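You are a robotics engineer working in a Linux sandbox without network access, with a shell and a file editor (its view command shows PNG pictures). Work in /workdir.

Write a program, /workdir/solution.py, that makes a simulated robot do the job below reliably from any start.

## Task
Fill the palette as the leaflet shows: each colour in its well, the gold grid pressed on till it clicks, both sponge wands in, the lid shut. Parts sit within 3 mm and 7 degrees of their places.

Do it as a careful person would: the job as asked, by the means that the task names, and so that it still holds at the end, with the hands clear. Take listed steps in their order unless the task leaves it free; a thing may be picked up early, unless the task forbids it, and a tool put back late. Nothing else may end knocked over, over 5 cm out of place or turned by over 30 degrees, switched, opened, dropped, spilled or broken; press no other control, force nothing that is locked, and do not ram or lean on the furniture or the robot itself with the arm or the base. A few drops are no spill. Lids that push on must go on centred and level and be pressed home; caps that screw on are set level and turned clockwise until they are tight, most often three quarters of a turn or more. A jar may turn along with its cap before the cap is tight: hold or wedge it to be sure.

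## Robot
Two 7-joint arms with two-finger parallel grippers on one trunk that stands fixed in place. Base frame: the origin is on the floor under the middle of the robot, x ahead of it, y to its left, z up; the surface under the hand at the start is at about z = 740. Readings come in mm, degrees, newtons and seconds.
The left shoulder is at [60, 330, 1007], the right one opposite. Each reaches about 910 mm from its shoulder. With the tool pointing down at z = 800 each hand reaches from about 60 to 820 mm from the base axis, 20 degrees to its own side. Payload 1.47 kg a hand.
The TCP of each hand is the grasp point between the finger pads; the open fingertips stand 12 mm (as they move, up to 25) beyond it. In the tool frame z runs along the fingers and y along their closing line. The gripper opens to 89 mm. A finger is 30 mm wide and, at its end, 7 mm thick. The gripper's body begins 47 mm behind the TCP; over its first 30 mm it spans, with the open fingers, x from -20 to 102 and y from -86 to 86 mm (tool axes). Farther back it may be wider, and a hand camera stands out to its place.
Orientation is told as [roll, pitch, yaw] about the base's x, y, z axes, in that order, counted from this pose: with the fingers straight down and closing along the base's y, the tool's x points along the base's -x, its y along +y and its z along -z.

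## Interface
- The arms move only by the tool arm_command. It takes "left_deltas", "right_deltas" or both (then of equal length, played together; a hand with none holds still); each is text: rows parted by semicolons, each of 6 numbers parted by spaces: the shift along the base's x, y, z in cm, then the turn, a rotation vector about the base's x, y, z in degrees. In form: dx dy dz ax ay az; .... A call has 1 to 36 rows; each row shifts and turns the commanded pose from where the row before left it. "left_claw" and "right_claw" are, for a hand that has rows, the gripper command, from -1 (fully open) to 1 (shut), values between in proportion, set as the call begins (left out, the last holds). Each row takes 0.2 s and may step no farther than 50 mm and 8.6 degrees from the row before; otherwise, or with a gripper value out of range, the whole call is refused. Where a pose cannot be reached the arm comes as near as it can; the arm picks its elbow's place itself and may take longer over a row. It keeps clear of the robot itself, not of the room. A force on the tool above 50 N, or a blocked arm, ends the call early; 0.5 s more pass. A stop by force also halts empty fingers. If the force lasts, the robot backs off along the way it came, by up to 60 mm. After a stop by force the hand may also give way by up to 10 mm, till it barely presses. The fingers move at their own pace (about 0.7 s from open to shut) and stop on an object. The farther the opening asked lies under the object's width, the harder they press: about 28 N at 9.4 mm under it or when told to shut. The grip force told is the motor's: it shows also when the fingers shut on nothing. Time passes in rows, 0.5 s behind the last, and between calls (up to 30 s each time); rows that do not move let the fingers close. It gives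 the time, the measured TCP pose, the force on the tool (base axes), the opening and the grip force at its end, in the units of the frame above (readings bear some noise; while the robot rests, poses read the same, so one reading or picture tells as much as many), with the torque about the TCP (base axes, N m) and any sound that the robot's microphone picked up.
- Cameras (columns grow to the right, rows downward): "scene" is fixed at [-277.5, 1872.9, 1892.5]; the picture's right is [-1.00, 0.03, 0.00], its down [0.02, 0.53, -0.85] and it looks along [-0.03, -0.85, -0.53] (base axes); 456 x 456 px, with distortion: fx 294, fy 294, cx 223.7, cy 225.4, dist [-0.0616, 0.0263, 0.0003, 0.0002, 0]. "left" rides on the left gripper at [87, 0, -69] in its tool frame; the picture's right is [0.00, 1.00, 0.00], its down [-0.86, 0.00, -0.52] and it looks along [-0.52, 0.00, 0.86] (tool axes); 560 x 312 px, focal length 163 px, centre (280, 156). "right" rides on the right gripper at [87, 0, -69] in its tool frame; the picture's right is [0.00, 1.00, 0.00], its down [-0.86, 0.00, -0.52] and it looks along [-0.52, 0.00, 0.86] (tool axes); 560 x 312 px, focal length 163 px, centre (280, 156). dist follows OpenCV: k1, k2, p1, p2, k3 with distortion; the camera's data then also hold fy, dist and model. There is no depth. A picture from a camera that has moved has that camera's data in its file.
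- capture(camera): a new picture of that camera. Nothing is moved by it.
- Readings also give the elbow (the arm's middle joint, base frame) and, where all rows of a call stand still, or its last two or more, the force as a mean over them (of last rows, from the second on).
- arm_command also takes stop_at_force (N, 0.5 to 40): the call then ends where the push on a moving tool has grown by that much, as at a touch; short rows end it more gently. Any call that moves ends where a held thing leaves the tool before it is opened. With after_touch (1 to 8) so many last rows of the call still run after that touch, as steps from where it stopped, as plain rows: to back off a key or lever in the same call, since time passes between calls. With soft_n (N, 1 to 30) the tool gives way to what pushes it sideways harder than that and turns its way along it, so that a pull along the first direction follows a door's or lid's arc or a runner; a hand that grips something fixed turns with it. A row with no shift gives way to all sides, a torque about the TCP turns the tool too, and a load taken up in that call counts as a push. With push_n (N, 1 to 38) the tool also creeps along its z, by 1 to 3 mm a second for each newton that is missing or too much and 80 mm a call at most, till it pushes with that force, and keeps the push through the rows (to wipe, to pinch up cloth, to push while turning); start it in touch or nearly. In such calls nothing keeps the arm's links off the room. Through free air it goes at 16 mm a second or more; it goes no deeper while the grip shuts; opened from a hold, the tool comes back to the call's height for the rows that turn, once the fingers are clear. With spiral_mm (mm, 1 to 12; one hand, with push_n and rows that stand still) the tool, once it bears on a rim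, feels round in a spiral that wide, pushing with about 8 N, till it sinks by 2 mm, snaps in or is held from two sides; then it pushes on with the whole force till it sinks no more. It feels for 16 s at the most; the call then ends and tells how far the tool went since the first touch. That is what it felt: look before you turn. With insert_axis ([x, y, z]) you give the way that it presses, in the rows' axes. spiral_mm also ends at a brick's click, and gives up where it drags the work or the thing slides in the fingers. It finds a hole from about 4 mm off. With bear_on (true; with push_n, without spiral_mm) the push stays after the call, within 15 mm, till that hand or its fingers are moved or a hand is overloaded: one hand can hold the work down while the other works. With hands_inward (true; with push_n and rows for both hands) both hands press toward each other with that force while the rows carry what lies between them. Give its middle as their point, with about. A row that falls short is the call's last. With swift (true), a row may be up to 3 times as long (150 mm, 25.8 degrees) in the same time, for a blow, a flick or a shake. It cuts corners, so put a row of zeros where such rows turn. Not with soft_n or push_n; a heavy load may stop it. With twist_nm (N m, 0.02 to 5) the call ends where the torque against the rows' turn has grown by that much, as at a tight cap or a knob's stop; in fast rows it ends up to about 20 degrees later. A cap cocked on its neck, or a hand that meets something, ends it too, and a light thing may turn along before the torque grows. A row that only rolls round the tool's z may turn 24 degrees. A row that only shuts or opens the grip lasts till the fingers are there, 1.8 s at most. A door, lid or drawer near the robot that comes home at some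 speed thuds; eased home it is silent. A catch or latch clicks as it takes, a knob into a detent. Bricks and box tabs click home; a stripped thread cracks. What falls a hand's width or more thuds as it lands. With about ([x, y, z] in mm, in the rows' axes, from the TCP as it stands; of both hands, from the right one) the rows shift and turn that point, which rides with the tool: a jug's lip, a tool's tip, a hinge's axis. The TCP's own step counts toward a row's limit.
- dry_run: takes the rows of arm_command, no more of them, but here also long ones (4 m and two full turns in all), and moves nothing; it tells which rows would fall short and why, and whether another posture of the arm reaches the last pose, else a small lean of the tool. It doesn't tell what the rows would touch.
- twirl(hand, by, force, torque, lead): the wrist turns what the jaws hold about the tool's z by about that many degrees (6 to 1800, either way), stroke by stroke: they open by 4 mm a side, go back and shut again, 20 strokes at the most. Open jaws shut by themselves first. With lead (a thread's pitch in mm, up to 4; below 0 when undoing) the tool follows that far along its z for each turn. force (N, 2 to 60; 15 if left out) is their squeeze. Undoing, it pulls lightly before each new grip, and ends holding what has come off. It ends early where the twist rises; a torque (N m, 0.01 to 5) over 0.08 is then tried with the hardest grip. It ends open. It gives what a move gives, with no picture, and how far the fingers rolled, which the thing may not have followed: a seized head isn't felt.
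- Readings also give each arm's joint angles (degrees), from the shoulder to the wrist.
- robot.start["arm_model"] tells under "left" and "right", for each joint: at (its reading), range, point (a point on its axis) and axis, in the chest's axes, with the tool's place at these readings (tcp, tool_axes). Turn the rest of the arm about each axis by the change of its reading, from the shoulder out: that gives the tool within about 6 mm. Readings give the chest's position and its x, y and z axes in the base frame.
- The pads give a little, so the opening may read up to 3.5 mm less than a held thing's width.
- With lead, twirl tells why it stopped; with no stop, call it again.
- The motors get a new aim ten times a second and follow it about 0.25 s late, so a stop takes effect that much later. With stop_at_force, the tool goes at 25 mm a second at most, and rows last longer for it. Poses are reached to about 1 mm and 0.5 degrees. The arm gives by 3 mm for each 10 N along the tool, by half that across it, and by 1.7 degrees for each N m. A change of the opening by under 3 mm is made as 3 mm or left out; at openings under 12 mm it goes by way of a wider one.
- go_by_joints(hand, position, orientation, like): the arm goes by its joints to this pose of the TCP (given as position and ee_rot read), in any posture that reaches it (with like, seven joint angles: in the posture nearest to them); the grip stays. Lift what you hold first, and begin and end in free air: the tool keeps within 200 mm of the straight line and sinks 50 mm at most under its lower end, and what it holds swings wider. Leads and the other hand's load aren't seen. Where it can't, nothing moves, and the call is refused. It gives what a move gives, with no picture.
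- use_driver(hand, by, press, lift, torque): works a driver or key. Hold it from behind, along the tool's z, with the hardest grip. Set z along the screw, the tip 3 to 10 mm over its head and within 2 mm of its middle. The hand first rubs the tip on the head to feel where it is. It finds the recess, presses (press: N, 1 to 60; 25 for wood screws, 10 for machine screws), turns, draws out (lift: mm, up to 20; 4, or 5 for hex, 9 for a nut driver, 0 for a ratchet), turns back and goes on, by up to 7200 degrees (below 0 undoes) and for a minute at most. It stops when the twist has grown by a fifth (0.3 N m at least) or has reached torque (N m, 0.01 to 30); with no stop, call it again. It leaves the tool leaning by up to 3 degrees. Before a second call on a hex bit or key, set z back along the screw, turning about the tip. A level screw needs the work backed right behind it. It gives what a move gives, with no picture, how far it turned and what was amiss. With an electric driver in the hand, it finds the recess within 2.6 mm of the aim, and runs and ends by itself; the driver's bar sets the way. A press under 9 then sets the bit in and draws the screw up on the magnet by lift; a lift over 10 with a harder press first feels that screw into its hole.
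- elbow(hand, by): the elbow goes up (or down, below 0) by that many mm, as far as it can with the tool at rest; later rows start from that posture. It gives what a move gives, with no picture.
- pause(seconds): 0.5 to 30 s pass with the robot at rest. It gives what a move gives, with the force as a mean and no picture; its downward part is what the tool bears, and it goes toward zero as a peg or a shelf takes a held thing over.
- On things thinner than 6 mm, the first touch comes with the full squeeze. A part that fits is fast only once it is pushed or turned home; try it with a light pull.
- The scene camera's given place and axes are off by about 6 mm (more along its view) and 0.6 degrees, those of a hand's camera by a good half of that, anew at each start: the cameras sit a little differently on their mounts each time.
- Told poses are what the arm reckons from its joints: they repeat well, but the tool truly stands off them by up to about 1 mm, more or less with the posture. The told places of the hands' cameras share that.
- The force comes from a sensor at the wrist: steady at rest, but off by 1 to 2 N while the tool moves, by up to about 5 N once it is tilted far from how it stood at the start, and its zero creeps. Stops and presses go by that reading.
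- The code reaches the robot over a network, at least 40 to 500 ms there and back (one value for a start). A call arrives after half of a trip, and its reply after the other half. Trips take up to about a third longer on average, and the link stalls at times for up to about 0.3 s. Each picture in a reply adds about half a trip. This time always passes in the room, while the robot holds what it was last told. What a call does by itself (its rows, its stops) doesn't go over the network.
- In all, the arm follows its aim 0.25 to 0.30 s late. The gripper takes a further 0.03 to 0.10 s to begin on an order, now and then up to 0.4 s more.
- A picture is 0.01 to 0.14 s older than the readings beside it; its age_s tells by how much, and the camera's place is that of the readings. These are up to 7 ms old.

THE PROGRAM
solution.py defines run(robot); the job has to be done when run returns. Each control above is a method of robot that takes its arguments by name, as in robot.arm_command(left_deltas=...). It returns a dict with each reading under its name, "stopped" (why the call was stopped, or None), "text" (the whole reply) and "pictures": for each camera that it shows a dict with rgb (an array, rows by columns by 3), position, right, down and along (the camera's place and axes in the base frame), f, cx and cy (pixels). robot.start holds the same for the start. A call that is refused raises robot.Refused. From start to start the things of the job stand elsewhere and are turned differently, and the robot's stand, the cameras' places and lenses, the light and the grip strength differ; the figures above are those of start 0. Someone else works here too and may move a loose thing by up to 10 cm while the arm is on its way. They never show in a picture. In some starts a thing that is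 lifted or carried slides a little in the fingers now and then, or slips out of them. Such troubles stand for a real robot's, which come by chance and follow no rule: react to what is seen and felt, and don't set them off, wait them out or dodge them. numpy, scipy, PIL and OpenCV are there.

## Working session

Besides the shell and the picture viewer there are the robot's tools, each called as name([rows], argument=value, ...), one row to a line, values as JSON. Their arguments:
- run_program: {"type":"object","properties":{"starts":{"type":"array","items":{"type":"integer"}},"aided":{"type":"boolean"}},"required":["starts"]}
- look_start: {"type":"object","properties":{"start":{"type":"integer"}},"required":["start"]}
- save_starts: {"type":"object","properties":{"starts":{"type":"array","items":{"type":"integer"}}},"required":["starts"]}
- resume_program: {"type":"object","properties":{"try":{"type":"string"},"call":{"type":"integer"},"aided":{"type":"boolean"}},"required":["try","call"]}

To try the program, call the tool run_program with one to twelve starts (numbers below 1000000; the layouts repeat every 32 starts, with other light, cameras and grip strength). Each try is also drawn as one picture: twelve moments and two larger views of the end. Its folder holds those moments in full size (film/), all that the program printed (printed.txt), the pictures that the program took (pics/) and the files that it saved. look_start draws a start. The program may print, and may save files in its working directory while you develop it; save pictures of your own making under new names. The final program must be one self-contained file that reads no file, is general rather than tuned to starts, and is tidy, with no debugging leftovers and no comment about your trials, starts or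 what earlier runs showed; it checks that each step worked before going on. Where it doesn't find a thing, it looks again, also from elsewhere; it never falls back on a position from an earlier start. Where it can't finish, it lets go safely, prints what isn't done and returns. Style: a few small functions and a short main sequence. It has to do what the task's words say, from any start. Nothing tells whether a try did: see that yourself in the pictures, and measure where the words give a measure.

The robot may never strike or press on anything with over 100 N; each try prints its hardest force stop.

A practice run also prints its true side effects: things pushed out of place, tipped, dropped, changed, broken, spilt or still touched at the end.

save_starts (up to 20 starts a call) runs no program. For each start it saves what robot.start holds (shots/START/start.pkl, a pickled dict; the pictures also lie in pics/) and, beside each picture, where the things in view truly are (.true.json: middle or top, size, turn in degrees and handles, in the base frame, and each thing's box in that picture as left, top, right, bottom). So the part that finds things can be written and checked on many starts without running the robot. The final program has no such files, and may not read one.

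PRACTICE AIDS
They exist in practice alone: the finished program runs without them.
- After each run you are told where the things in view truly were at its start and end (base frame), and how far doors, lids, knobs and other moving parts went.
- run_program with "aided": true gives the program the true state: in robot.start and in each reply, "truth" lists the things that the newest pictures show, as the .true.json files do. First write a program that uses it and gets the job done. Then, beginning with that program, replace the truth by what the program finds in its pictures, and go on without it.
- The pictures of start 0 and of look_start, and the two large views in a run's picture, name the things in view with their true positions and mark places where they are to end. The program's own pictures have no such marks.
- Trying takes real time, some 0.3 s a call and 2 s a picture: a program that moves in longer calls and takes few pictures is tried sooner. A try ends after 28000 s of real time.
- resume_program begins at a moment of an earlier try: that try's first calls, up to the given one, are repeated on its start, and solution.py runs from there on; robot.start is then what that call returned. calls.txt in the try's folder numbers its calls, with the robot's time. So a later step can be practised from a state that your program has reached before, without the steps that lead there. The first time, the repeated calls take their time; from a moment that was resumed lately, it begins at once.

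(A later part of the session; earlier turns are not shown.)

run_program(starts=[2100,2101,2102,2103,2104,2105,2106,2107,2108,2109,2110,2111])

```text
start 2100: the program ran to its end; ended at 608 s after 351 calls; force stops 0; side effects: none; picture: runs/046_start2100/film.png
truly, at the start (base frame, mm): cream colour pan middle [550.0, 174.0, 744.0], turned -145.0 degrees; yellow colour pan middle [401.0, -163.0, 744.0], turned -160.0 degrees; orange colour pan middle [444.0, 106.0, 744.0], turned -26.0 degrees; pink colour pan middle [565.0, 66.0, 744.0], turned 157.0 degrees; red colour pan middle [403.0, -258.0, 744.0], turned -56.0 degrees; brown colour pan middle [668.0, 198.0, 744.0], turned -88.0 degrees; green colour pan middle [774.0, -112.0, 744.0], turned -176.0 degrees; blue colour pan middle [589.0, -253.0, 744.0], turned 83.0 degrees; purple colour pan middle [394.0, -11.0, 744.0], turned 74.0 degrees; sponge wand middle [657.0, -338.0, 755.0], turned 146.0 degrees; sponge wand middle [694.0, -362.0, 755.0], turned 146.0 degrees; gold grid middle [688.0, 73.0, 744.0], turned 85.0 degrees; serum bottle middle [526.0, 250.0, 778.0], turned -84.0 degrees; soap carton middle [596.0, 250.0, 765.0], turned -84.0 degrees; toner bottle middle [671.0, 250.0, 785.0], turned -84.0 degrees; cream jar middle [461.0, 250.0, 760.0], turned -84.0 degrees
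truly, at the end (base frame, mm): cream colour pan middle [625.0, -82.0, 752.0], turned 90.0 degrees; yellow colour pan middle [625.0, -119.0, 752.0], turned -90.0 degrees; orange colour pan middle [624.0, -157.0, 752.0], turned 0.0 degrees; pink colour pan middle [586.0, -81.0, 752.0], turned -180.0 degrees; red colour pan middle [587.0, -120.0, 752.0], turned 0.0 degrees; brown colour pan middle [587.0, -158.0, 752.0], turned -91.0 degrees; green colour pan middle [549.0, -82.0, 752.0], turned 180.0 degrees; blue colour pan middle [549.0, -119.0, 752.0], turned 90.0 degrees; purple colour pan middle [549.0, -157.0, 752.0], turned 90.0 degrees; sponge wand middle [501.0, -119.0, 754.0], turned 180.0 degrees; sponge wand middle [516.0, -119.0, 754.0], turned 180.0 degrees; gold grid middle [587.0, -119.0, 756.0], turned 90.0 degrees; palette lid middle [569.0, -119.0, 762.0], turned to -0.0 degrees (shut 0.0, open 112.0); palette case middle [573.0, -119.0, 754.0], turned -90.0 degrees; applicator rest middle [675.0, -350.0, 748.0], turned -124.0 degrees; leaflet middle [919.0, -121.0, 873.0], turned -91.0 degrees
truly, parts that move: palette lid turns from 0 (shut) to 112 (open) degrees: 112 at the start, -0 to 112 on the way, -0 at the end

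start 2101: the program ran to its end; ended at 781 s after 404 calls; force stops 0; side effects: none; picture: runs/046_start2101/film.png
truly, at the start (base frame, mm): cream colour pan middle [342.0, -16.0, 744.0], turned -98.0 degrees; yellow colour pan middle [441.0, -221.0, 744.0], turned 10.0 degrees; orange colour pan middle [711.0, -120.0, 744.0], turned -4.0 degrees; pink colour pan middle [363.0, -86.0, 744.0], turned 99.0 degrees; red colour pan middle [413.0, -346.0, 744.0], turned -153.0 degrees; brown colour pan middle [680.0, 46.0, 744.0], turned -43.0 degrees; green colour pan middle [367.0, -296.0, 744.0], turned -5.0 degrees; blue colour pan middle [527.0, -251.0, 744.0], turned 0.0 degrees; purple colour pan middle [657.0, -83.0, 744.0], turned 20.0 degrees; sponge wand middle [593.0, -264.0, 755.0], turned -162.0 degrees; sponge wand middle [635.0, -250.0, 755.0], turned -162.0 degrees; gold grid middle [669.0, 177.0, 744.0], turned 91.0 degrees; palette lid middle [631.0, -70.0, 839.0], turned to 112.0 degrees (shut 0.0, open 112.0); palette case middle [522.0, -70.0, 754.0], turned -90.0 degrees; applicator rest middle [613.0, -257.0, 748.0], turned -72.0 degrees; serum bottle middle [476.0, 300.0, 778.0], turned -84.0 degrees
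truly, at the end (base frame, mm): cream colour pan middle [574.0, -31.0, 752.0], turned -90.0 degrees; yellow colour pan middle [574.0, -70.0, 752.0], turned 90.0 degrees; orange colour pan middle [575.0, -107.0, 752.0], turned 90.0 degrees; pink colour pan middle [537.0, -31.0, 752.0], turned 91.0 degrees; red colour pan middle [536.0, -69.0, 752.0], turned -90.0 degrees; brown colour pan middle [536.0, -108.0, 752.0], turned 90.0 degrees; green colour pan middle [499.0, -31.0, 752.0], turned 0.0 degrees; blue colour pan middle [498.0, -69.0, 752.0], turned 0.0 degrees; purple colour pan middle [498.0, -107.0, 752.0], turned -89.0 degrees; sponge wand middle [451.0, -71.0, 754.0], turned -180.0 degrees; sponge wand middle [466.0, -70.0, 754.0], turned -180.0 degrees; gold grid middle [537.0, -69.0, 756.0], turned 90.0 degrees; palette lid middle [519.0, -69.0, 762.0], turned to -0.0 degrees (shut 0.0, open 112.0); palette case middle [523.0, -69.0, 754.0], turned -90.0 degrees; applicator rest middle [615.0, -256.0, 748.0], turned -72.0 degrees; balm stick middle [346.0, 300.0, 771.0], turned -84.0 degrees
truly, parts that move: palette lid turns from 0 (shut) to 112 (open) degrees: 112 at the start, -0 to 112 on the way, -0 at the end
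the purple pan is not where it was
no clear way for the right hand
no free spot for the purple pan
the brown pan has moved in the fingers
the gold grid does not go in

start 2102: the program ran to its end; ended at 1193 s after 538 calls; force stops 0; side effects: none; picture: runs/046_start2102/film.png
truly, at the start (base frame, mm): cream colour pan middle [413.0, -315.0, 744.0], turned 46.0 degrees; yellow colour pan middle [542.0, -348.0, 744.0], turned 134.0 degrees; orange colour pan middle [689.0, -299.0, 744.0], turned -53.0 degrees; pink colour pan middle [463.0, 114.0, 744.0], turned 15.0 degrees; red colour pan middle [379.0, -246.0, 744.0], turned 74.0 degrees; brown colour pan middle [312.0, 233.0, 744.0], turned -128.0 degrees; green colour pan middle [359.0, 79.0, 744.0], turned 168.0 degrees; blue colour pan middle [445.0, 65.0, 744.0], turned 87.0 degrees; purple colour pan middle [558.0, 216.0, 744.0], turned -124.0 degrees; sponge wand middle [642.0, -185.0, 755.0], turned 156.0 degrees; sponge wand middle [682.0, -203.0, 755.0], turned 156.0 degrees; gold grid middle [599.0, 98.0, 744.0], turned 95.0 degrees; palette lid middle [631.0, -70.0, 839.0], turned to 112.0 degrees (shut 0.0, open 112.0); palette case middle [522.0, -70.0, 754.0], turned -90.0 degrees; serum bottle middle [476.0, 300.0, 778.0], turned -84.0 degrees; cream jar middle [411.0, 300.0, 760.0], turned -84.0 degrees
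truly, at the end (base frame, mm): cream colour pan middle [575.0, -31.0, 752.0], turned 90.0 degrees; yellow colour pan middle [574.0, -69.0, 752.0], turned -180.0 degrees; orange colour pan middle [575.0, -107.0, 752.0], turned 0.0 degrees; pink colour pan middle [536.0, -31.0, 752.0], turned 90.0 degrees; red colour pan middle [537.0, -69.0, 752.0], turned 90.0 degrees; brown colour pan middle [537.0, -107.0, 752.0], turned -1.0 degrees; green colour pan middle [499.0, -31.0, 752.0], turned -180.0 degrees; blue colour pan middle [499.0, -69.0, 752.0], turned 90.0 degrees; purple colour pan middle [499.0, -107.0, 752.0], turned -180.0 degrees; sponge wand middle [467.0, -69.0, 754.0], turned 0.0 degrees; sponge wand middle [451.0, -69.0, 754.0], turned 180.0 degrees; gold grid middle [537.0, -69.0, 756.0], turned 90.0 degrees; palette lid middle [519.0, -69.0, 762.0], turned to -0.0 degrees (shut 0.0, open 112.0); palette case middle [523.0, -69.0, 754.0], turned -90.0 degrees; applicator rest middle [661.0, -194.0, 748.0], turned -114.0 degrees; balm stick middle [346.0, 300.0, 771.0], turned -84.0 degrees
truly, parts that move: palette lid turns from 0 (shut) to 112 (open) degrees: 112 at the start, -0 to 112 on the way, -0 at the end
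the cream pan is not where it was
the left hand was stopped in row 6 (left hand): the held thing left the tool
the brown pan is not to be found
the brown pan is not to be found
the fingers missed the brown pan

start 2103: the program ran to its end; ended at 525 s after 318 calls; force stops 0; side effects: none; picture: runs/046_start2103/film.png
truly, at the start (base frame, mm): cream colour pan middle [425.0, 76.0, 744.0], turned 49.0 degrees; yellow colour pan middle [439.0, -21.0, 744.0], turned -113.0 degrees; orange colour pan middle [408.0, -246.0, 744.0], turned -61.0 degrees; pink colour pan middle [543.0, -243.0, 744.0], turned -62.0 degrees; red colour pan middle [580.0, -300.0, 744.0], turned 18.0 degrees; brown colour pan middle [713.0, -6.0, 744.0], turned -2.0 degrees; green colour pan middle [777.0, -256.0, 744.0], turned -135.0 degrees; blue colour pan middle [488.0, -80.0, 744.0], turned -46.0 degrees; purple colour pan middle [461.0, -181.0, 744.0], turned 57.0 degrees; sponge wand middle [663.0, -331.0, 755.0], turned -175.0 degrees; sponge wand middle [707.0, -327.0, 755.0], turned -175.0 degrees; gold grid middle [576.0, 70.0, 744.0], turned 87.0 degrees; balm stick middle [446.0, 250.0, 771.0], turned -84.0 degrees; cream jar middle [511.0, 250.0, 760.0], turned -84.0 degrees; palette case middle [622.0, -120.0, 754.0], turned -90.0 degrees; serum bottle middle [576.0, 250.0, 778.0], turned -84.0 degrees
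truly, at the end (base frame, mm): cream colour pan middle [674.0, -82.0, 752.0], turned 90.0 degrees; yellow colour pan middle [674.0, -120.0, 752.0], turned -90.0 degrees; orange colour pan middle [675.0, -157.0, 752.0], turned 0.0 degrees; pink colour pan middle [637.0, -82.0, 752.0], turned 0.0 degrees; red colour pan middle [636.0, -120.0, 752.0], turned 90.0 degrees; brown colour pan middle [636.0, -158.0, 752.0], turned 0.0 degrees; green colour pan middle [598.0, -82.0, 752.0], turned 0.0 degrees; blue colour pan middle [598.0, -120.0, 752.0], turned 0.0 degrees; purple colour pan middle [599.0, -158.0, 752.0], turned 91.0 degrees; sponge wand middle [551.0, -121.0, 754.0], turned -180.0 degrees; sponge wand middle [566.0, -121.0, 754.0], turned -180.0 degrees; gold grid middle [637.0, -120.0, 756.0], turned 90.0 degrees; palette lid middle [619.0, -120.0, 762.0], turned to -0.0 degrees (shut 0.0, open 112.0); palette case middle [623.0, -120.0, 754.0], turned -90.0 degrees; leaflet middle [915.0, -123.0, 873.0], turned -88.0 degrees; applicator rest middle [684.0, -329.0, 748.0], turned -85.0 degrees
truly, parts that move: palette lid turns from 0 (shut) to 112 (open) degrees: 112 at the start, -0 to 112 on the way, -0 at the end

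start 2104: the program ran to its end; ended at 707 s after 389 calls; force stops 0; side effects: none; picture: runs/046_start2104/film.png
truly, at the start (base frame, mm): cream colour pan middle [687.0, 15.0, 744.0], turned -27.0 degrees; yellow colour pan middle [406.0, 97.0, 744.0], turned 91.0 degrees; orange colour pan middle [664.0, -157.0, 744.0], turned -150.0 degrees; pink colour pan middle [370.0, -89.0, 744.0], turned 104.0 degrees; red colour pan middle [401.0, 33.0, 744.0], turned 162.0 degrees; brown colour pan middle [395.0, 155.0, 744.0], turned -117.0 degrees; green colour pan middle [562.0, -267.0, 744.0], turned 175.0 degrees; blue colour pan middle [679.0, 131.0, 744.0], turned -120.0 degrees; purple colour pan middle [440.0, 238.0, 744.0], turned 42.0 degrees; sponge wand middle [450.0, -272.0, 755.0], turned 141.0 degrees; sponge wand middle [484.0, -300.0, 755.0], turned 141.0 degrees; gold grid middle [563.0, 159.0, 744.0], turned 6.0 degrees; palette lid middle [631.0, -70.0, 839.0], turned to 112.0 degrees (shut 0.0, open 112.0); palette case middle [522.0, -70.0, 754.0], turned -90.0 degrees; serum bottle middle [476.0, 300.0, 778.0], turned -84.0 degrees; cream jar middle [411.0, 300.0, 760.0], turned -84.0 degrees
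truly, at the end (base frame, mm): cream colour pan middle [575.0, -31.0, 752.0], turned 90.0 degrees; yellow colour pan middle [575.0, -69.0, 752.0], turned 180.0 degrees; orange colour pan middle [574.0, -108.0, 752.0], turned -90.0 degrees; pink colour pan middle [536.0, -31.0, 752.0], turned 90.0 degrees; red colour pan middle [536.0, -69.0, 752.0], turned 180.0 degrees; brown colour pan middle [537.0, -108.0, 752.0], turned -90.0 degrees; green colour pan middle [498.0, -31.0, 752.0], turned -180.0 degrees; blue colour pan middle [498.0, -69.0, 752.0], turned -180.0 degrees; purple colour pan middle [498.0, -108.0, 752.0], turned 0.0 degrees; sponge wand middle [466.0, -70.0, 754.0], turned 180.0 degrees; sponge wand middle [451.0, -70.0, 754.0], turned -180.0 degrees; gold grid middle [537.0, -69.0, 756.0], turned 0.0 degrees; palette lid middle [519.0, -69.0, 762.0], turned to -0.0 degrees (shut 0.0, open 112.0); palette case middle [523.0, -69.0, 754.0], turned -90.0 degrees; balm stick middle [346.0, 300.0, 771.0], turned -84.0 degrees; applicator rest middle [469.0, -287.0, 748.0], turned -130.0 degrees
truly, parts that move: palette lid turns from 0 (shut) to 112 (open) degrees: 112 at the start, -0 to 112 on the way, -0 at the end
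the brown pan has moved in the fingers

start 2105: the program ran to its end; ended at 1083 s after 531 calls; force stops 0; side effects: none; picture: runs/046_start2105/film.png
truly, at the start (base frame, mm): cream colour pan middle [743.0, -179.0, 744.0], turned 171.0 degrees; yellow colour pan middle [399.0, -260.0, 744.0], turned 113.0 degrees; orange colour pan middle [537.0, -232.0, 744.0], turned 97.0 degrees; pink colour pan middle [419.0, -200.0, 744.0], turned -152.0 degrees; red colour pan middle [746.0, -320.0, 744.0], turned -154.0 degrees; brown colour pan middle [432.0, -22.0, 744.0], turned 168.0 degrees; green colour pan middle [543.0, -412.0, 744.0], turned 50.0 degrees; blue colour pan middle [489.0, 157.0, 744.0], turned -85.0 degrees; purple colour pan middle [415.0, -126.0, 744.0], turned -132.0 degrees; sponge wand middle [617.0, -310.0, 755.0], turned 176.0 degrees; sponge wand middle [661.0, -314.0, 755.0], turned 176.0 degrees; gold grid middle [652.0, 119.0, 744.0], turned 108.0 degrees; palette lid middle [681.0, -120.0, 839.0], turned to 112.0 degrees (shut 0.0, open 112.0); palette case middle [572.0, -120.0, 754.0], turned -90.0 degrees; applicator rest middle [639.0, -312.0, 748.0], turned -94.0 degrees; serum bottle middle [526.0, 250.0, 778.0], turned -84.0 degrees
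truly, at the end (base frame, mm): cream colour pan middle [624.0, -81.0, 752.0], turned -180.0 degrees; yellow colour pan middle [625.0, -119.0, 752.0], turned 180.0 degrees; orange colour pan middle [624.0, -158.0, 752.0], turned -180.0 degrees; pink colour pan middle [587.0, -81.0, 752.0], turned -90.0 degrees; red colour pan middle [587.0, -120.0, 752.0], turned 0.0 degrees; brown colour pan middle [586.0, -157.0, 752.0], turned 180.0 degrees; green colour pan middle [548.0, -81.0, 752.0], turned 90.0 degrees; blue colour pan middle [548.0, -119.0, 752.0], turned -90.0 degrees; purple colour pan middle [549.0, -157.0, 752.0], turned -180.0 degrees; sponge wand middle [501.0, -120.0, 754.0], turned 0.0 degrees; sponge wand middle [516.0, -120.0, 754.0], turned -180.0 degrees; gold grid middle [587.0, -119.0, 756.0], turned 90.0 degrees; palette lid middle [569.0, -119.0, 762.0], turned to -0.0 degrees (shut 0.0, open 112.0); palette case middle [573.0, -119.0, 754.0], turned -90.0 degrees; applicator rest middle [640.0, -312.0, 748.0], turned -94.0 degrees; leaflet middle [911.0, -131.0, 873.0], turned -93.0 degrees
truly, parts that move: palette lid turns from 0 (shut) to 112 (open) degrees: 112 at the start, -0 to 112 on the way, -0 at the end
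the right hand was stopped in row 17 (right hand): the held thing left the tool
the right hand was stopped in row 13 (right hand): the held thing left the tool
the blue pan does not go in
the left hand was stopped in row 5 (left hand): the held thing left the tool

start 2106: the program ran to its end; ended at 754 s after 423 calls; force stops 0; side effects: none; picture: runs/046_start2106/film.png
truly, at the start (base frame, mm): cream colour pan middle [513.0, 60.0, 744.0], turned 161.0 degrees; yellow colour pan middle [439.0, -12.0, 744.0], turned -127.0 degrees; orange colour pan middle [485.0, -270.0, 744.0], turned 177.0 degrees; pink colour pan middle [493.0, -46.0, 744.0], turned -173.0 degrees; red colour pan middle [793.0, -88.0, 744.0], turned 142.0 degrees; brown colour pan middle [657.0, 63.0, 744.0], turned 175.0 degrees; green colour pan middle [469.0, 218.0, 744.0], turned -81.0 degrees; blue colour pan middle [446.0, 47.0, 744.0], turned 154.0 degrees; purple colour pan middle [431.0, 111.0, 744.0], turned 159.0 degrees; sponge wand middle [731.0, -295.0, 755.0], turned -168.0 degrees; sponge wand middle [775.0, -286.0, 755.0], turned -168.0 degrees; gold grid middle [657.0, 172.0, 744.0], turned 6.0 degrees; balm stick middle [446.0, 300.0, 771.0], turned -84.0 degrees; cream jar middle [511.0, 300.0, 760.0], turned -84.0 degrees; palette case middle [622.0, -70.0, 754.0], turned -90.0 degrees; serum bottle middle [576.0, 300.0, 778.0], turned -84.0 degrees
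truly, at the end (base frame, mm): cream colour pan middle [675.0, -31.0, 752.0], turned -180.0 degrees; yellow colour pan middle [675.0, -69.0, 752.0], turned -90.0 degrees; orange colour pan middle [674.0, -108.0, 752.0], turned -180.0 degrees; pink colour pan middle [636.0, -32.0, 752.0], turned 180.0 degrees; red colour pan middle [636.0, -70.0, 752.0], turned -90.0 degrees; brown colour pan middle [637.0, -108.0, 752.0], turned -180.0 degrees; green colour pan middle [598.0, -31.0, 752.0], turned -180.0 degrees; blue colour pan middle [598.0, -70.0, 752.0], turned 90.0 degrees; purple colour pan middle [599.0, -108.0, 752.0], turned 90.0 degrees; sponge wand middle [551.0, -70.0, 754.0], turned -179.0 degrees; sponge wand middle [566.0, -70.0, 754.0], turned -180.0 degrees; gold grid middle [637.0, -70.0, 756.0], turned 0.0 degrees; palette lid middle [619.0, -70.0, 762.0], turned to -0.0 degrees (shut 0.0, open 112.0); palette case middle [623.0, -70.0, 754.0], turned -90.0 degrees; applicator rest middle [752.0, -290.0, 748.0], turned -78.0 degrees; balm stick middle [446.0, 300.0, 771.0], turned -84.0 degrees
truly, parts that move: palette lid turns from 0 (shut) to 112 (open) degrees: 112 at the start, -0 to 112 on the way, -0 at the end
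the right hand was stopped in row 13 (right hand): the held thing left the tool
the gold grid does not go in

start 2107: the program ran to its end; ended at 574 s after 350 calls; force stops 0; side effects: none; picture: runs/046_start2107/film.png
truly, at the start (base frame, mm): cream colour pan middle [335.0, -50.0, 744.0], turned 29.0 degrees; yellow colour pan middle [517.0, 79.0, 744.0], turned -54.0 degrees; orange colour pan middle [334.0, -152.0, 744.0], turned -117.0 degrees; pink colour pan middle [327.0, 166.0, 744.0], turned 154.0 degrees; red colour pan middle [334.0, -311.0, 744.0], turned -24.0 degrees; brown colour pan middle [630.0, 55.0, 744.0], turned 69.0 degrees; green colour pan middle [693.0, -379.0, 744.0], turned 168.0 degrees; blue colour pan middle [673.0, -17.0, 744.0], turned 51.0 degrees; purple colour pan middle [406.0, 112.0, 744.0], turned -171.0 degrees; sponge wand middle [596.0, -223.0, 755.0], turned -172.0 degrees; sponge wand middle [639.0, -217.0, 755.0], turned -172.0 degrees; gold grid middle [614.0, 187.0, 744.0], turned -103.0 degrees; applicator rest middle [617.0, -220.0, 748.0], turned -82.0 degrees; palette lid middle [631.0, -70.0, 839.0], turned to 112.0 degrees (shut 0.0, open 112.0); serum bottle middle [476.0, 300.0, 778.0], turned -84.0 degrees; cream jar middle [411.0, 300.0, 760.0], turned -84.0 degrees
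truly, at the end (base frame, mm): cream colour pan middle [574.0, -32.0, 752.0], turned 90.0 degrees; yellow colour pan middle [574.0, -70.0, 752.0], turned 0.0 degrees; orange colour pan middle [574.0, -108.0, 752.0], turned -90.0 degrees; pink colour pan middle [536.0, -32.0, 752.0], turned -180.0 degrees; red colour pan middle [537.0, -70.0, 752.0], turned 0.0 degrees; brown colour pan middle [537.0, -108.0, 752.0], turned -180.0 degrees; green colour pan middle [498.0, -32.0, 752.0], turned -90.0 degrees; blue colour pan middle [498.0, -70.0, 752.0], turned -180.0 degrees; purple colour pan middle [499.0, -108.0, 752.0], turned -180.0 degrees; sponge wand middle [451.0, -70.0, 754.0], turned -180.0 degrees; sponge wand middle [466.0, -70.0, 754.0], turned -180.0 degrees; gold grid middle [537.0, -70.0, 756.0], turned -90.0 degrees; palette lid middle [519.0, -70.0, 762.0], turned to -0.0 degrees (shut 0.0, open 112.0); palette case middle [523.0, -70.0, 754.0], turned -90.0 degrees; applicator rest middle [616.0, -220.0, 748.0], turned -81.0 degrees; balm stick middle [346.0, 300.0, 771.0], turned -84.0 degrees
truly, parts that move: palette lid turns from 0 (shut) to 112 (open) degrees: 112 at the start, -0 to 112 on the way, -0 at the end
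the brown pan has moved in the fingers

start 2108: the program ran to its end; ended at 567 s after 332 calls; force stops 0; side effects: none; picture: runs/046_start2108/film.png
truly, at the start (base frame, mm): cream colour pan middle [433.0, -23.0, 744.0], turned 8.0 degrees; yellow colour pan middle [728.0, -450.0, 744.0], turned -16.0 degrees; orange colour pan middle [521.0, -277.0, 744.0], turned -124.0 degrees; pink colour pan middle [570.0, 76.0, 744.0], turned -97.0 degrees; red colour pan middle [493.0, -1.0, 744.0], turned -19.0 degrees; brown colour pan middle [564.0, 192.0, 744.0], turned -74.0 degrees; green colour pan middle [635.0, -240.0, 744.0], turned -9.0 degrees; blue colour pan middle [696.0, 179.0, 744.0], turned -78.0 degrees; purple colour pan middle [461.0, -309.0, 744.0], turned 87.0 degrees; sponge wand middle [666.0, -334.0, 755.0], turned 169.0 degrees; sponge wand middle [710.0, -342.0, 755.0], turned 169.0 degrees; gold grid middle [689.0, 64.0, 744.0], turned -99.0 degrees; balm stick middle [446.0, 250.0, 771.0], turned -84.0 degrees; cream jar middle [511.0, 250.0, 760.0], turned -84.0 degrees; serum bottle middle [576.0, 250.0, 778.0], turned -84.0 degrees; soap carton middle [646.0, 250.0, 765.0], turned -84.0 degrees
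truly, at the end (base frame, mm): cream colour pan middle [674.0, -81.0, 752.0], turned 0.0 degrees; yellow colour pan middle [674.0, -119.0, 752.0], turned 90.0 degrees; orange colour pan middle [674.0, -157.0, 752.0], turned -90.0 degrees; pink colour pan middle [637.0, -81.0, 752.0], turned -90.0 degrees; red colour pan middle [636.0, -119.0, 752.0], turned 0.0 degrees; brown colour pan middle [637.0, -157.0, 752.0], turned -89.0 degrees; green colour pan middle [599.0, -81.0, 752.0], turned 90.0 degrees; blue colour pan middle [599.0, -119.0, 752.0], turned -180.0 degrees; purple colour pan middle [598.0, -157.0, 752.0], turned -180.0 degrees; sponge wand middle [551.0, -121.0, 754.0], turned -180.0 degrees; sponge wand middle [567.0, -120.0, 754.0], turned -180.0 degrees; gold grid middle [637.0, -119.0, 756.0], turned -90.0 degrees; palette lid middle [619.0, -119.0, 762.0], turned to -0.0 degrees (shut 0.0, open 112.0); palette case middle [623.0, -119.0, 754.0], turned -90.0 degrees; applicator rest middle [687.0, -338.0, 748.0], turned -100.0 degrees; leaflet middle [953.0, -168.0, 873.0], turned -94.0 degrees
truly, parts that move: palette lid turns from 0 (shut) to 112 (open) degrees: 112 at the start, -0 to 112 on the way, -0 at the end
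the purple pan is not where it was

start 2109: the program ran to its end; ended at 636 s after 374 calls; force stops 0; side effects: none; picture: runs/046_start2109/film.png
truly, at the start (base frame, mm): cream colour pan middle [429.0, -95.0, 744.0], turned 50.0 degrees; yellow colour pan middle [699.0, -189.0, 744.0], turned -117.0 degrees; orange colour pan middle [542.0, -295.0, 744.0], turned -110.0 degrees; pink colour pan middle [389.0, -22.0, 744.0], turned -11.0 degrees; red colour pan middle [456.0, -178.0, 744.0], turned -140.0 degrees; brown colour pan middle [725.0, -100.0, 744.0], turned -153.0 degrees; green colour pan middle [782.0, 34.0, 744.0], turned -117.0 degrees; blue colour pan middle [423.0, 35.0, 744.0], turned 50.0 degrees; purple colour pan middle [431.0, 125.0, 744.0], turned -20.0 degrees; sponge wand middle [625.0, -298.0, 755.0], turned 156.0 degrees; sponge wand middle [665.0, -316.0, 755.0], turned 156.0 degrees; gold grid middle [644.0, 156.0, 744.0], turned -76.0 degrees; applicator rest middle [645.0, -307.0, 748.0], turned -114.0 degrees; palette case middle [572.0, -70.0, 754.0], turned -90.0 degrees; balm stick middle [396.0, 300.0, 771.0], turned -84.0 degrees; palette lid middle [681.0, -70.0, 839.0], turned to 112.0 degrees (shut 0.0, open 112.0)
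truly, at the end (base frame, mm): cream colour pan middle [624.0, -32.0, 752.0], turned 90.0 degrees; yellow colour pan middle [624.0, -70.0, 752.0], turned -90.0 degrees; orange colour pan middle [624.0, -108.0, 752.0], turned -90.0 degrees; pink colour pan middle [587.0, -31.0, 752.0], turned 0.0 degrees; red colour pan middle [587.0, -70.0, 752.0], turned 0.0 degrees; brown colour pan middle [586.0, -108.0, 752.0], turned 0.0 degrees; green colour pan middle [549.0, -31.0, 752.0], turned -90.0 degrees; blue colour pan middle [548.0, -69.0, 752.0], turned 90.0 degrees; purple colour pan middle [549.0, -108.0, 752.0], turned 0.0 degrees; sponge wand middle [501.0, -70.0, 754.0], turned -180.0 degrees; sponge wand middle [516.0, -70.0, 754.0], turned 180.0 degrees; gold grid middle [587.0, -70.0, 756.0], turned -90.0 degrees; palette lid middle [569.0, -70.0, 762.0], turned to -0.0 degrees (shut 0.0, open 112.0); palette case middle [573.0, -70.0, 754.0], turned -90.0 degrees; balm stick middle [396.0, 300.0, 771.0], turned -84.0 degrees; applicator rest middle [645.0, -307.0, 748.0], turned -114.0 degrees
truly, parts that move: palette lid turns from 0 (shut) to 112 (open) degrees: 112 at the start, -0 to 112 on the way, -0 at the end

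start 2110: the program ran to its end; ended at 687 s after 410 calls; force stops 0; side effects: none; picture: runs/046_start2110/film.png
truly, at the start (base frame, mm): cream colour pan middle [494.0, 126.0, 744.0], turned 78.0 degrees; yellow colour pan middle [462.0, -209.0, 744.0], turned -114.0 degrees; orange colour pan middle [718.0, -205.0, 744.0], turned 106.0 degrees; pink colour pan middle [490.0, 76.0, 744.0], turned -85.0 degrees; red colour pan middle [491.0, -311.0, 744.0], turned 131.0 degrees; brown colour pan middle [381.0, 78.0, 744.0], turned -3.0 degrees; green colour pan middle [582.0, -349.0, 744.0], turned 20.0 degrees; blue colour pan middle [660.0, -92.0, 744.0], turned 178.0 degrees; purple colour pan middle [447.0, 219.0, 744.0], turned 42.0 degrees; sponge wand middle [597.0, -258.0, 755.0], turned 171.0 degrees; sponge wand middle [640.0, -265.0, 755.0], turned 171.0 degrees; gold grid middle [668.0, 150.0, 744.0], turned -15.0 degrees; palette lid middle [631.0, -70.0, 839.0], turned to 112.0 degrees (shut 0.0, open 112.0); applicator rest middle [618.0, -261.0, 748.0], turned -99.0 degrees; palette case middle [522.0, -70.0, 754.0], turned -90.0 degrees; serum bottle middle [476.0, 300.0, 778.0], turned -84.0 degrees
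truly, at the end (base frame, mm): cream colour pan middle [575.0, -31.0, 752.0], turned -180.0 degrees; yellow colour pan middle [575.0, -69.0, 752.0], turned -90.0 degrees; orange colour pan middle [575.0, -107.0, 752.0], turned 180.0 degrees; pink colour pan middle [537.0, -31.0, 752.0], turned -90.0 degrees; red colour pan middle [536.0, -69.0, 752.0], turned 180.0 degrees; brown colour pan middle [537.0, -107.0, 752.0], turned 0.0 degrees; green colour pan middle [499.0, -31.0, 752.0], turned 90.0 degrees; blue colour pan middle [499.0, -69.0, 752.0], turned -180.0 degrees; purple colour pan middle [499.0, -107.0, 752.0], turned -90.0 degrees; sponge wand middle [451.0, -70.0, 754.0], turned 0.0 degrees; sponge wand middle [467.0, -70.0, 754.0], turned -180.0 degrees; gold grid middle [537.0, -69.0, 756.0], turned 0.0 degrees; palette lid middle [519.0, -69.0, 762.0], turned to -0.0 degrees (shut 0.0, open 112.0); palette case middle [523.0, -69.0, 754.0], turned -90.0 degrees; applicator rest middle [620.0, -261.0, 748.0], turned -99.0 degrees; balm stick middle [346.0, 300.0, 771.0], turned -84.0 degrees
truly, parts that move: palette lid turns from 0 (shut) to 112 (open) degrees: 112 at the start, -0 to 112 on the way, -0 at the end
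the right hand was stopped in row 5 (right hand): the held thing left the tool
the left hand was stopped in row 17 (left hand): the held thing left the tool
the gold grid is not where it was

start 2111: the program ran to its end; ended at 1503 s after 632 calls; force stops 0; side effects: none; picture: runs/046_start2111/film.png
truly, at the start (base frame, mm): cream colour pan middle [455.0, 242.0, 744.0], turned -53.0 degrees; yellow colour pan middle [637.0, -193.0, 744.0], turned -42.0 degrees; orange colour pan middle [472.0, -214.0, 744.0], turned -135.0 degrees; pink colour pan middle [684.0, 90.0, 744.0], turned -128.0 degrees; red colour pan middle [582.0, -194.0, 744.0], turned -101.0 degrees; brown colour pan middle [531.0, 117.0, 744.0], turned 50.0 degrees; green colour pan middle [563.0, -333.0, 744.0], turned -111.0 degrees; blue colour pan middle [544.0, 177.0, 744.0], turned 98.0 degrees; purple colour pan middle [587.0, 109.0, 744.0], turned 153.0 degrees; sponge wand middle [647.0, -307.0, 755.0], turned 153.0 degrees; sponge wand middle [686.0, -327.0, 755.0], turned 153.0 degrees; gold grid middle [715.0, 205.0, 744.0], turned 91.0 degrees; balm stick middle [446.0, 300.0, 771.0], turned -84.0 degrees; applicator rest middle [666.0, -317.0, 748.0], turned -117.0 degrees; cream jar middle [511.0, 300.0, 760.0], turned -84.0 degrees; serum bottle middle [576.0, 300.0, 778.0], turned -84.0 degrees
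truly, at the end (base frame, mm): cream colour pan middle [674.0, -31.0, 752.0], turned -90.0 degrees; yellow colour pan middle [675.0, -70.0, 752.0], turned 0.0 degrees; orange colour pan middle [664.0, -103.0, 765.0], turned -180.0 degrees; pink colour pan middle [684.0, 90.0, 744.0], turned -128.0 degrees; red colour pan middle [582.0, -194.0, 744.0], turned -101.0 degrees; brown colour pan middle [531.0, 117.0, 744.0], turned 50.0 degrees; green colour pan middle [563.0, -333.0, 744.0], turned -111.0 degrees; blue colour pan middle [544.0, 177.0, 744.0], turned 98.0 degrees; purple colour pan middle [587.0, 109.0, 744.0], turned 153.0 degrees; sponge wand middle [647.0, -307.0, 755.0], turned 153.0 degrees; sponge wand middle [686.0, -327.0, 755.0], turned 153.0 degrees; gold grid middle [715.0, 205.0, 744.0], turned 91.0 degrees; palette lid middle [731.0, -70.0, 839.0], turned to 112.0 degrees (shut 0.0, open 112.0); palette case middle [622.0, -70.0, 754.0], turned -90.0 degrees; leaflet middle [872.0, -118.0, 873.0], turned -93.0 degrees; balm stick middle [446.0, 300.0, 771.0], turned -84.0 degrees
truly, parts that move: palette lid turns from 0 (shut) to 112 (open) degrees: 112 at the start, 112 to 112 on the way, 112 at the end
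the right hand was stopped in row 9 (right hand): the held thing left the tool
the orange pan is not to be found
the orange pan is not to be found
there is no way to grip the orange pan
there is no way to grip the orange pan
the orange pan is not to be found
the orange pan is not to be found
there is no way to grip the orange pan
there is no way to grip the orange pan
there is no way to grip the orange pan
the orange pan is not to be found
the orange pan is not to be found
there is no way to grip the orange pan
there is no way to grip the orange pan
the orange pan is not to be found
the fingers can't get down to the orange pan
Not done, as a step failed again and again: the orange pan is not in, the pink pan is not in, the red pan is not in, the brown pan is not in, the green pan is not in, the blue pan is not in, the purple pan is not in, the gold grid is not in, the inner wand is not in, the outer wand is not in, the lid is not shut.
```

View /workdir/runs/046_start2111/film.png

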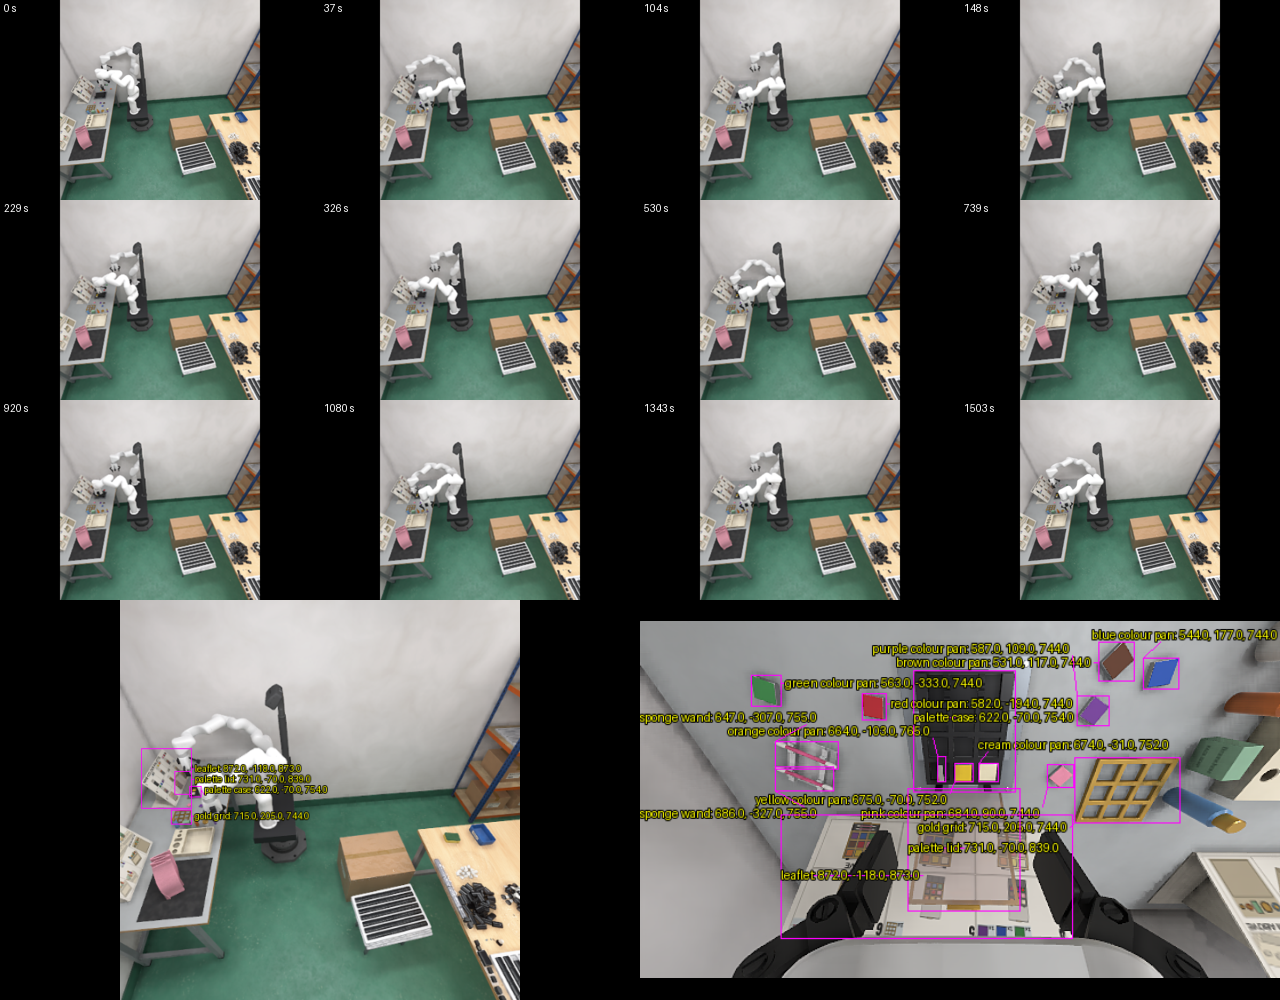

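```bash
cd /workdir && ls runs/046_start2111 runs/046_start2111/pics | head -40; ls runs/046_start2111/pics | wc -l; sed -n 50,130p runs/046_start2111/calls.txt | cut -c1-220
```

```text
runs/046_start2111:
calls.txt
film
film.png
pics
printed.txt
solution.py

runs/046_start2111/pics:
000_left.json
000_left.png
000_right.json
000_right.png
000_scene.json
000_scene.png
005_left.json
005_left.png
008_left.json
008_left.png
010_left.json
010_left.png
013_left.json
013_left.png
019_right.json
019_right.png
023_right.json
023_right.png
025_right.json
025_right.png
029_right.json
029_right.png
032_right.json
032_right.png
034_right.json
034_right.png
039_left.json
039_left.png
058_right.json
058_right.png
071_right.json
462
50 119.2 s arm_command
51 120.7 s arm_command
52 123.3 s arm_command
53 124.7 s arm_command
54 124.8 s capture
55 126.1 s arm_command
56 127.4 s arm_command
57 128.5 s arm_command
58 131.7 s arm_command
59 132.6 s arm_command
60 134.0 s arm_command
61 135.5 s arm_command
62 137.1 s arm_command
63 137.3 s capture
64 140.1 s arm_command
65 140.3 s capture
66 142.1 s arm_command
67 146.1 s arm_command
68 147.1 s arm_command
69 148.2 s arm_command
70 149.4 s arm_command
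71 150.5 s arm_command
72 152.1 s arm_command
73 153.6 s arm_command
74 156.1 s arm_command
75 157.5 s arm_command
76 157.7 s capture
77 158.9 s arm_command
78 160.1 s arm_command
79 161.2 s arm_command
80 164.6 s arm_command
81 165.5 s arm_command
82 167.1 s arm_command
83 168.6 s arm_command
84 170.2 s arm_command
85 170.3 s capture
86 173.3 s arm_command
87 173.5 s capture
88 175.3 s arm_command
89 179.0 s arm_command
90 179.9 s arm_command
91 181.1 s arm_command
92 182.3 s arm_command
93 183.4 s arm_command
94 185.2 s arm_command
95 186.7 s arm_command
96 189.3 s arm_command
97 190.8 s arm_command
98 192.4 s arm_command
99 193.7 s arm_command
100 201.7 s arm_command
101 204.2 s arm_command
102 204.4 s capture
103 207.9 s arm_command
104 208.1 s capture
105 211.6 s arm_command
106 211.8 s capture
107 216.1 s arm_command
108 216.3 s capture
109 225.2 s arm_command
110 228.8 s arm_command
111 228.9 s capture
112 234.0 s arm_command
113 234.2 s capture
114 237.5 s arm_command
115 237.7 s capture
116 241.2 s arm_command
117 241.4 s capture
118 245.1 s arm_command
119 246.4 s go_by_joints
120 252.1 s arm_command
121 252.3 s capture
122 254.2 s go_by_joints
123 257.4 s arm_command
124 257.6 s capture
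125 260.8 s arm_command
126 261.0 s capture
127 262.6 s go_by_joints
128 265.8 s arm_command
129 265.9 s capture
130 268.2 s arm_command
```

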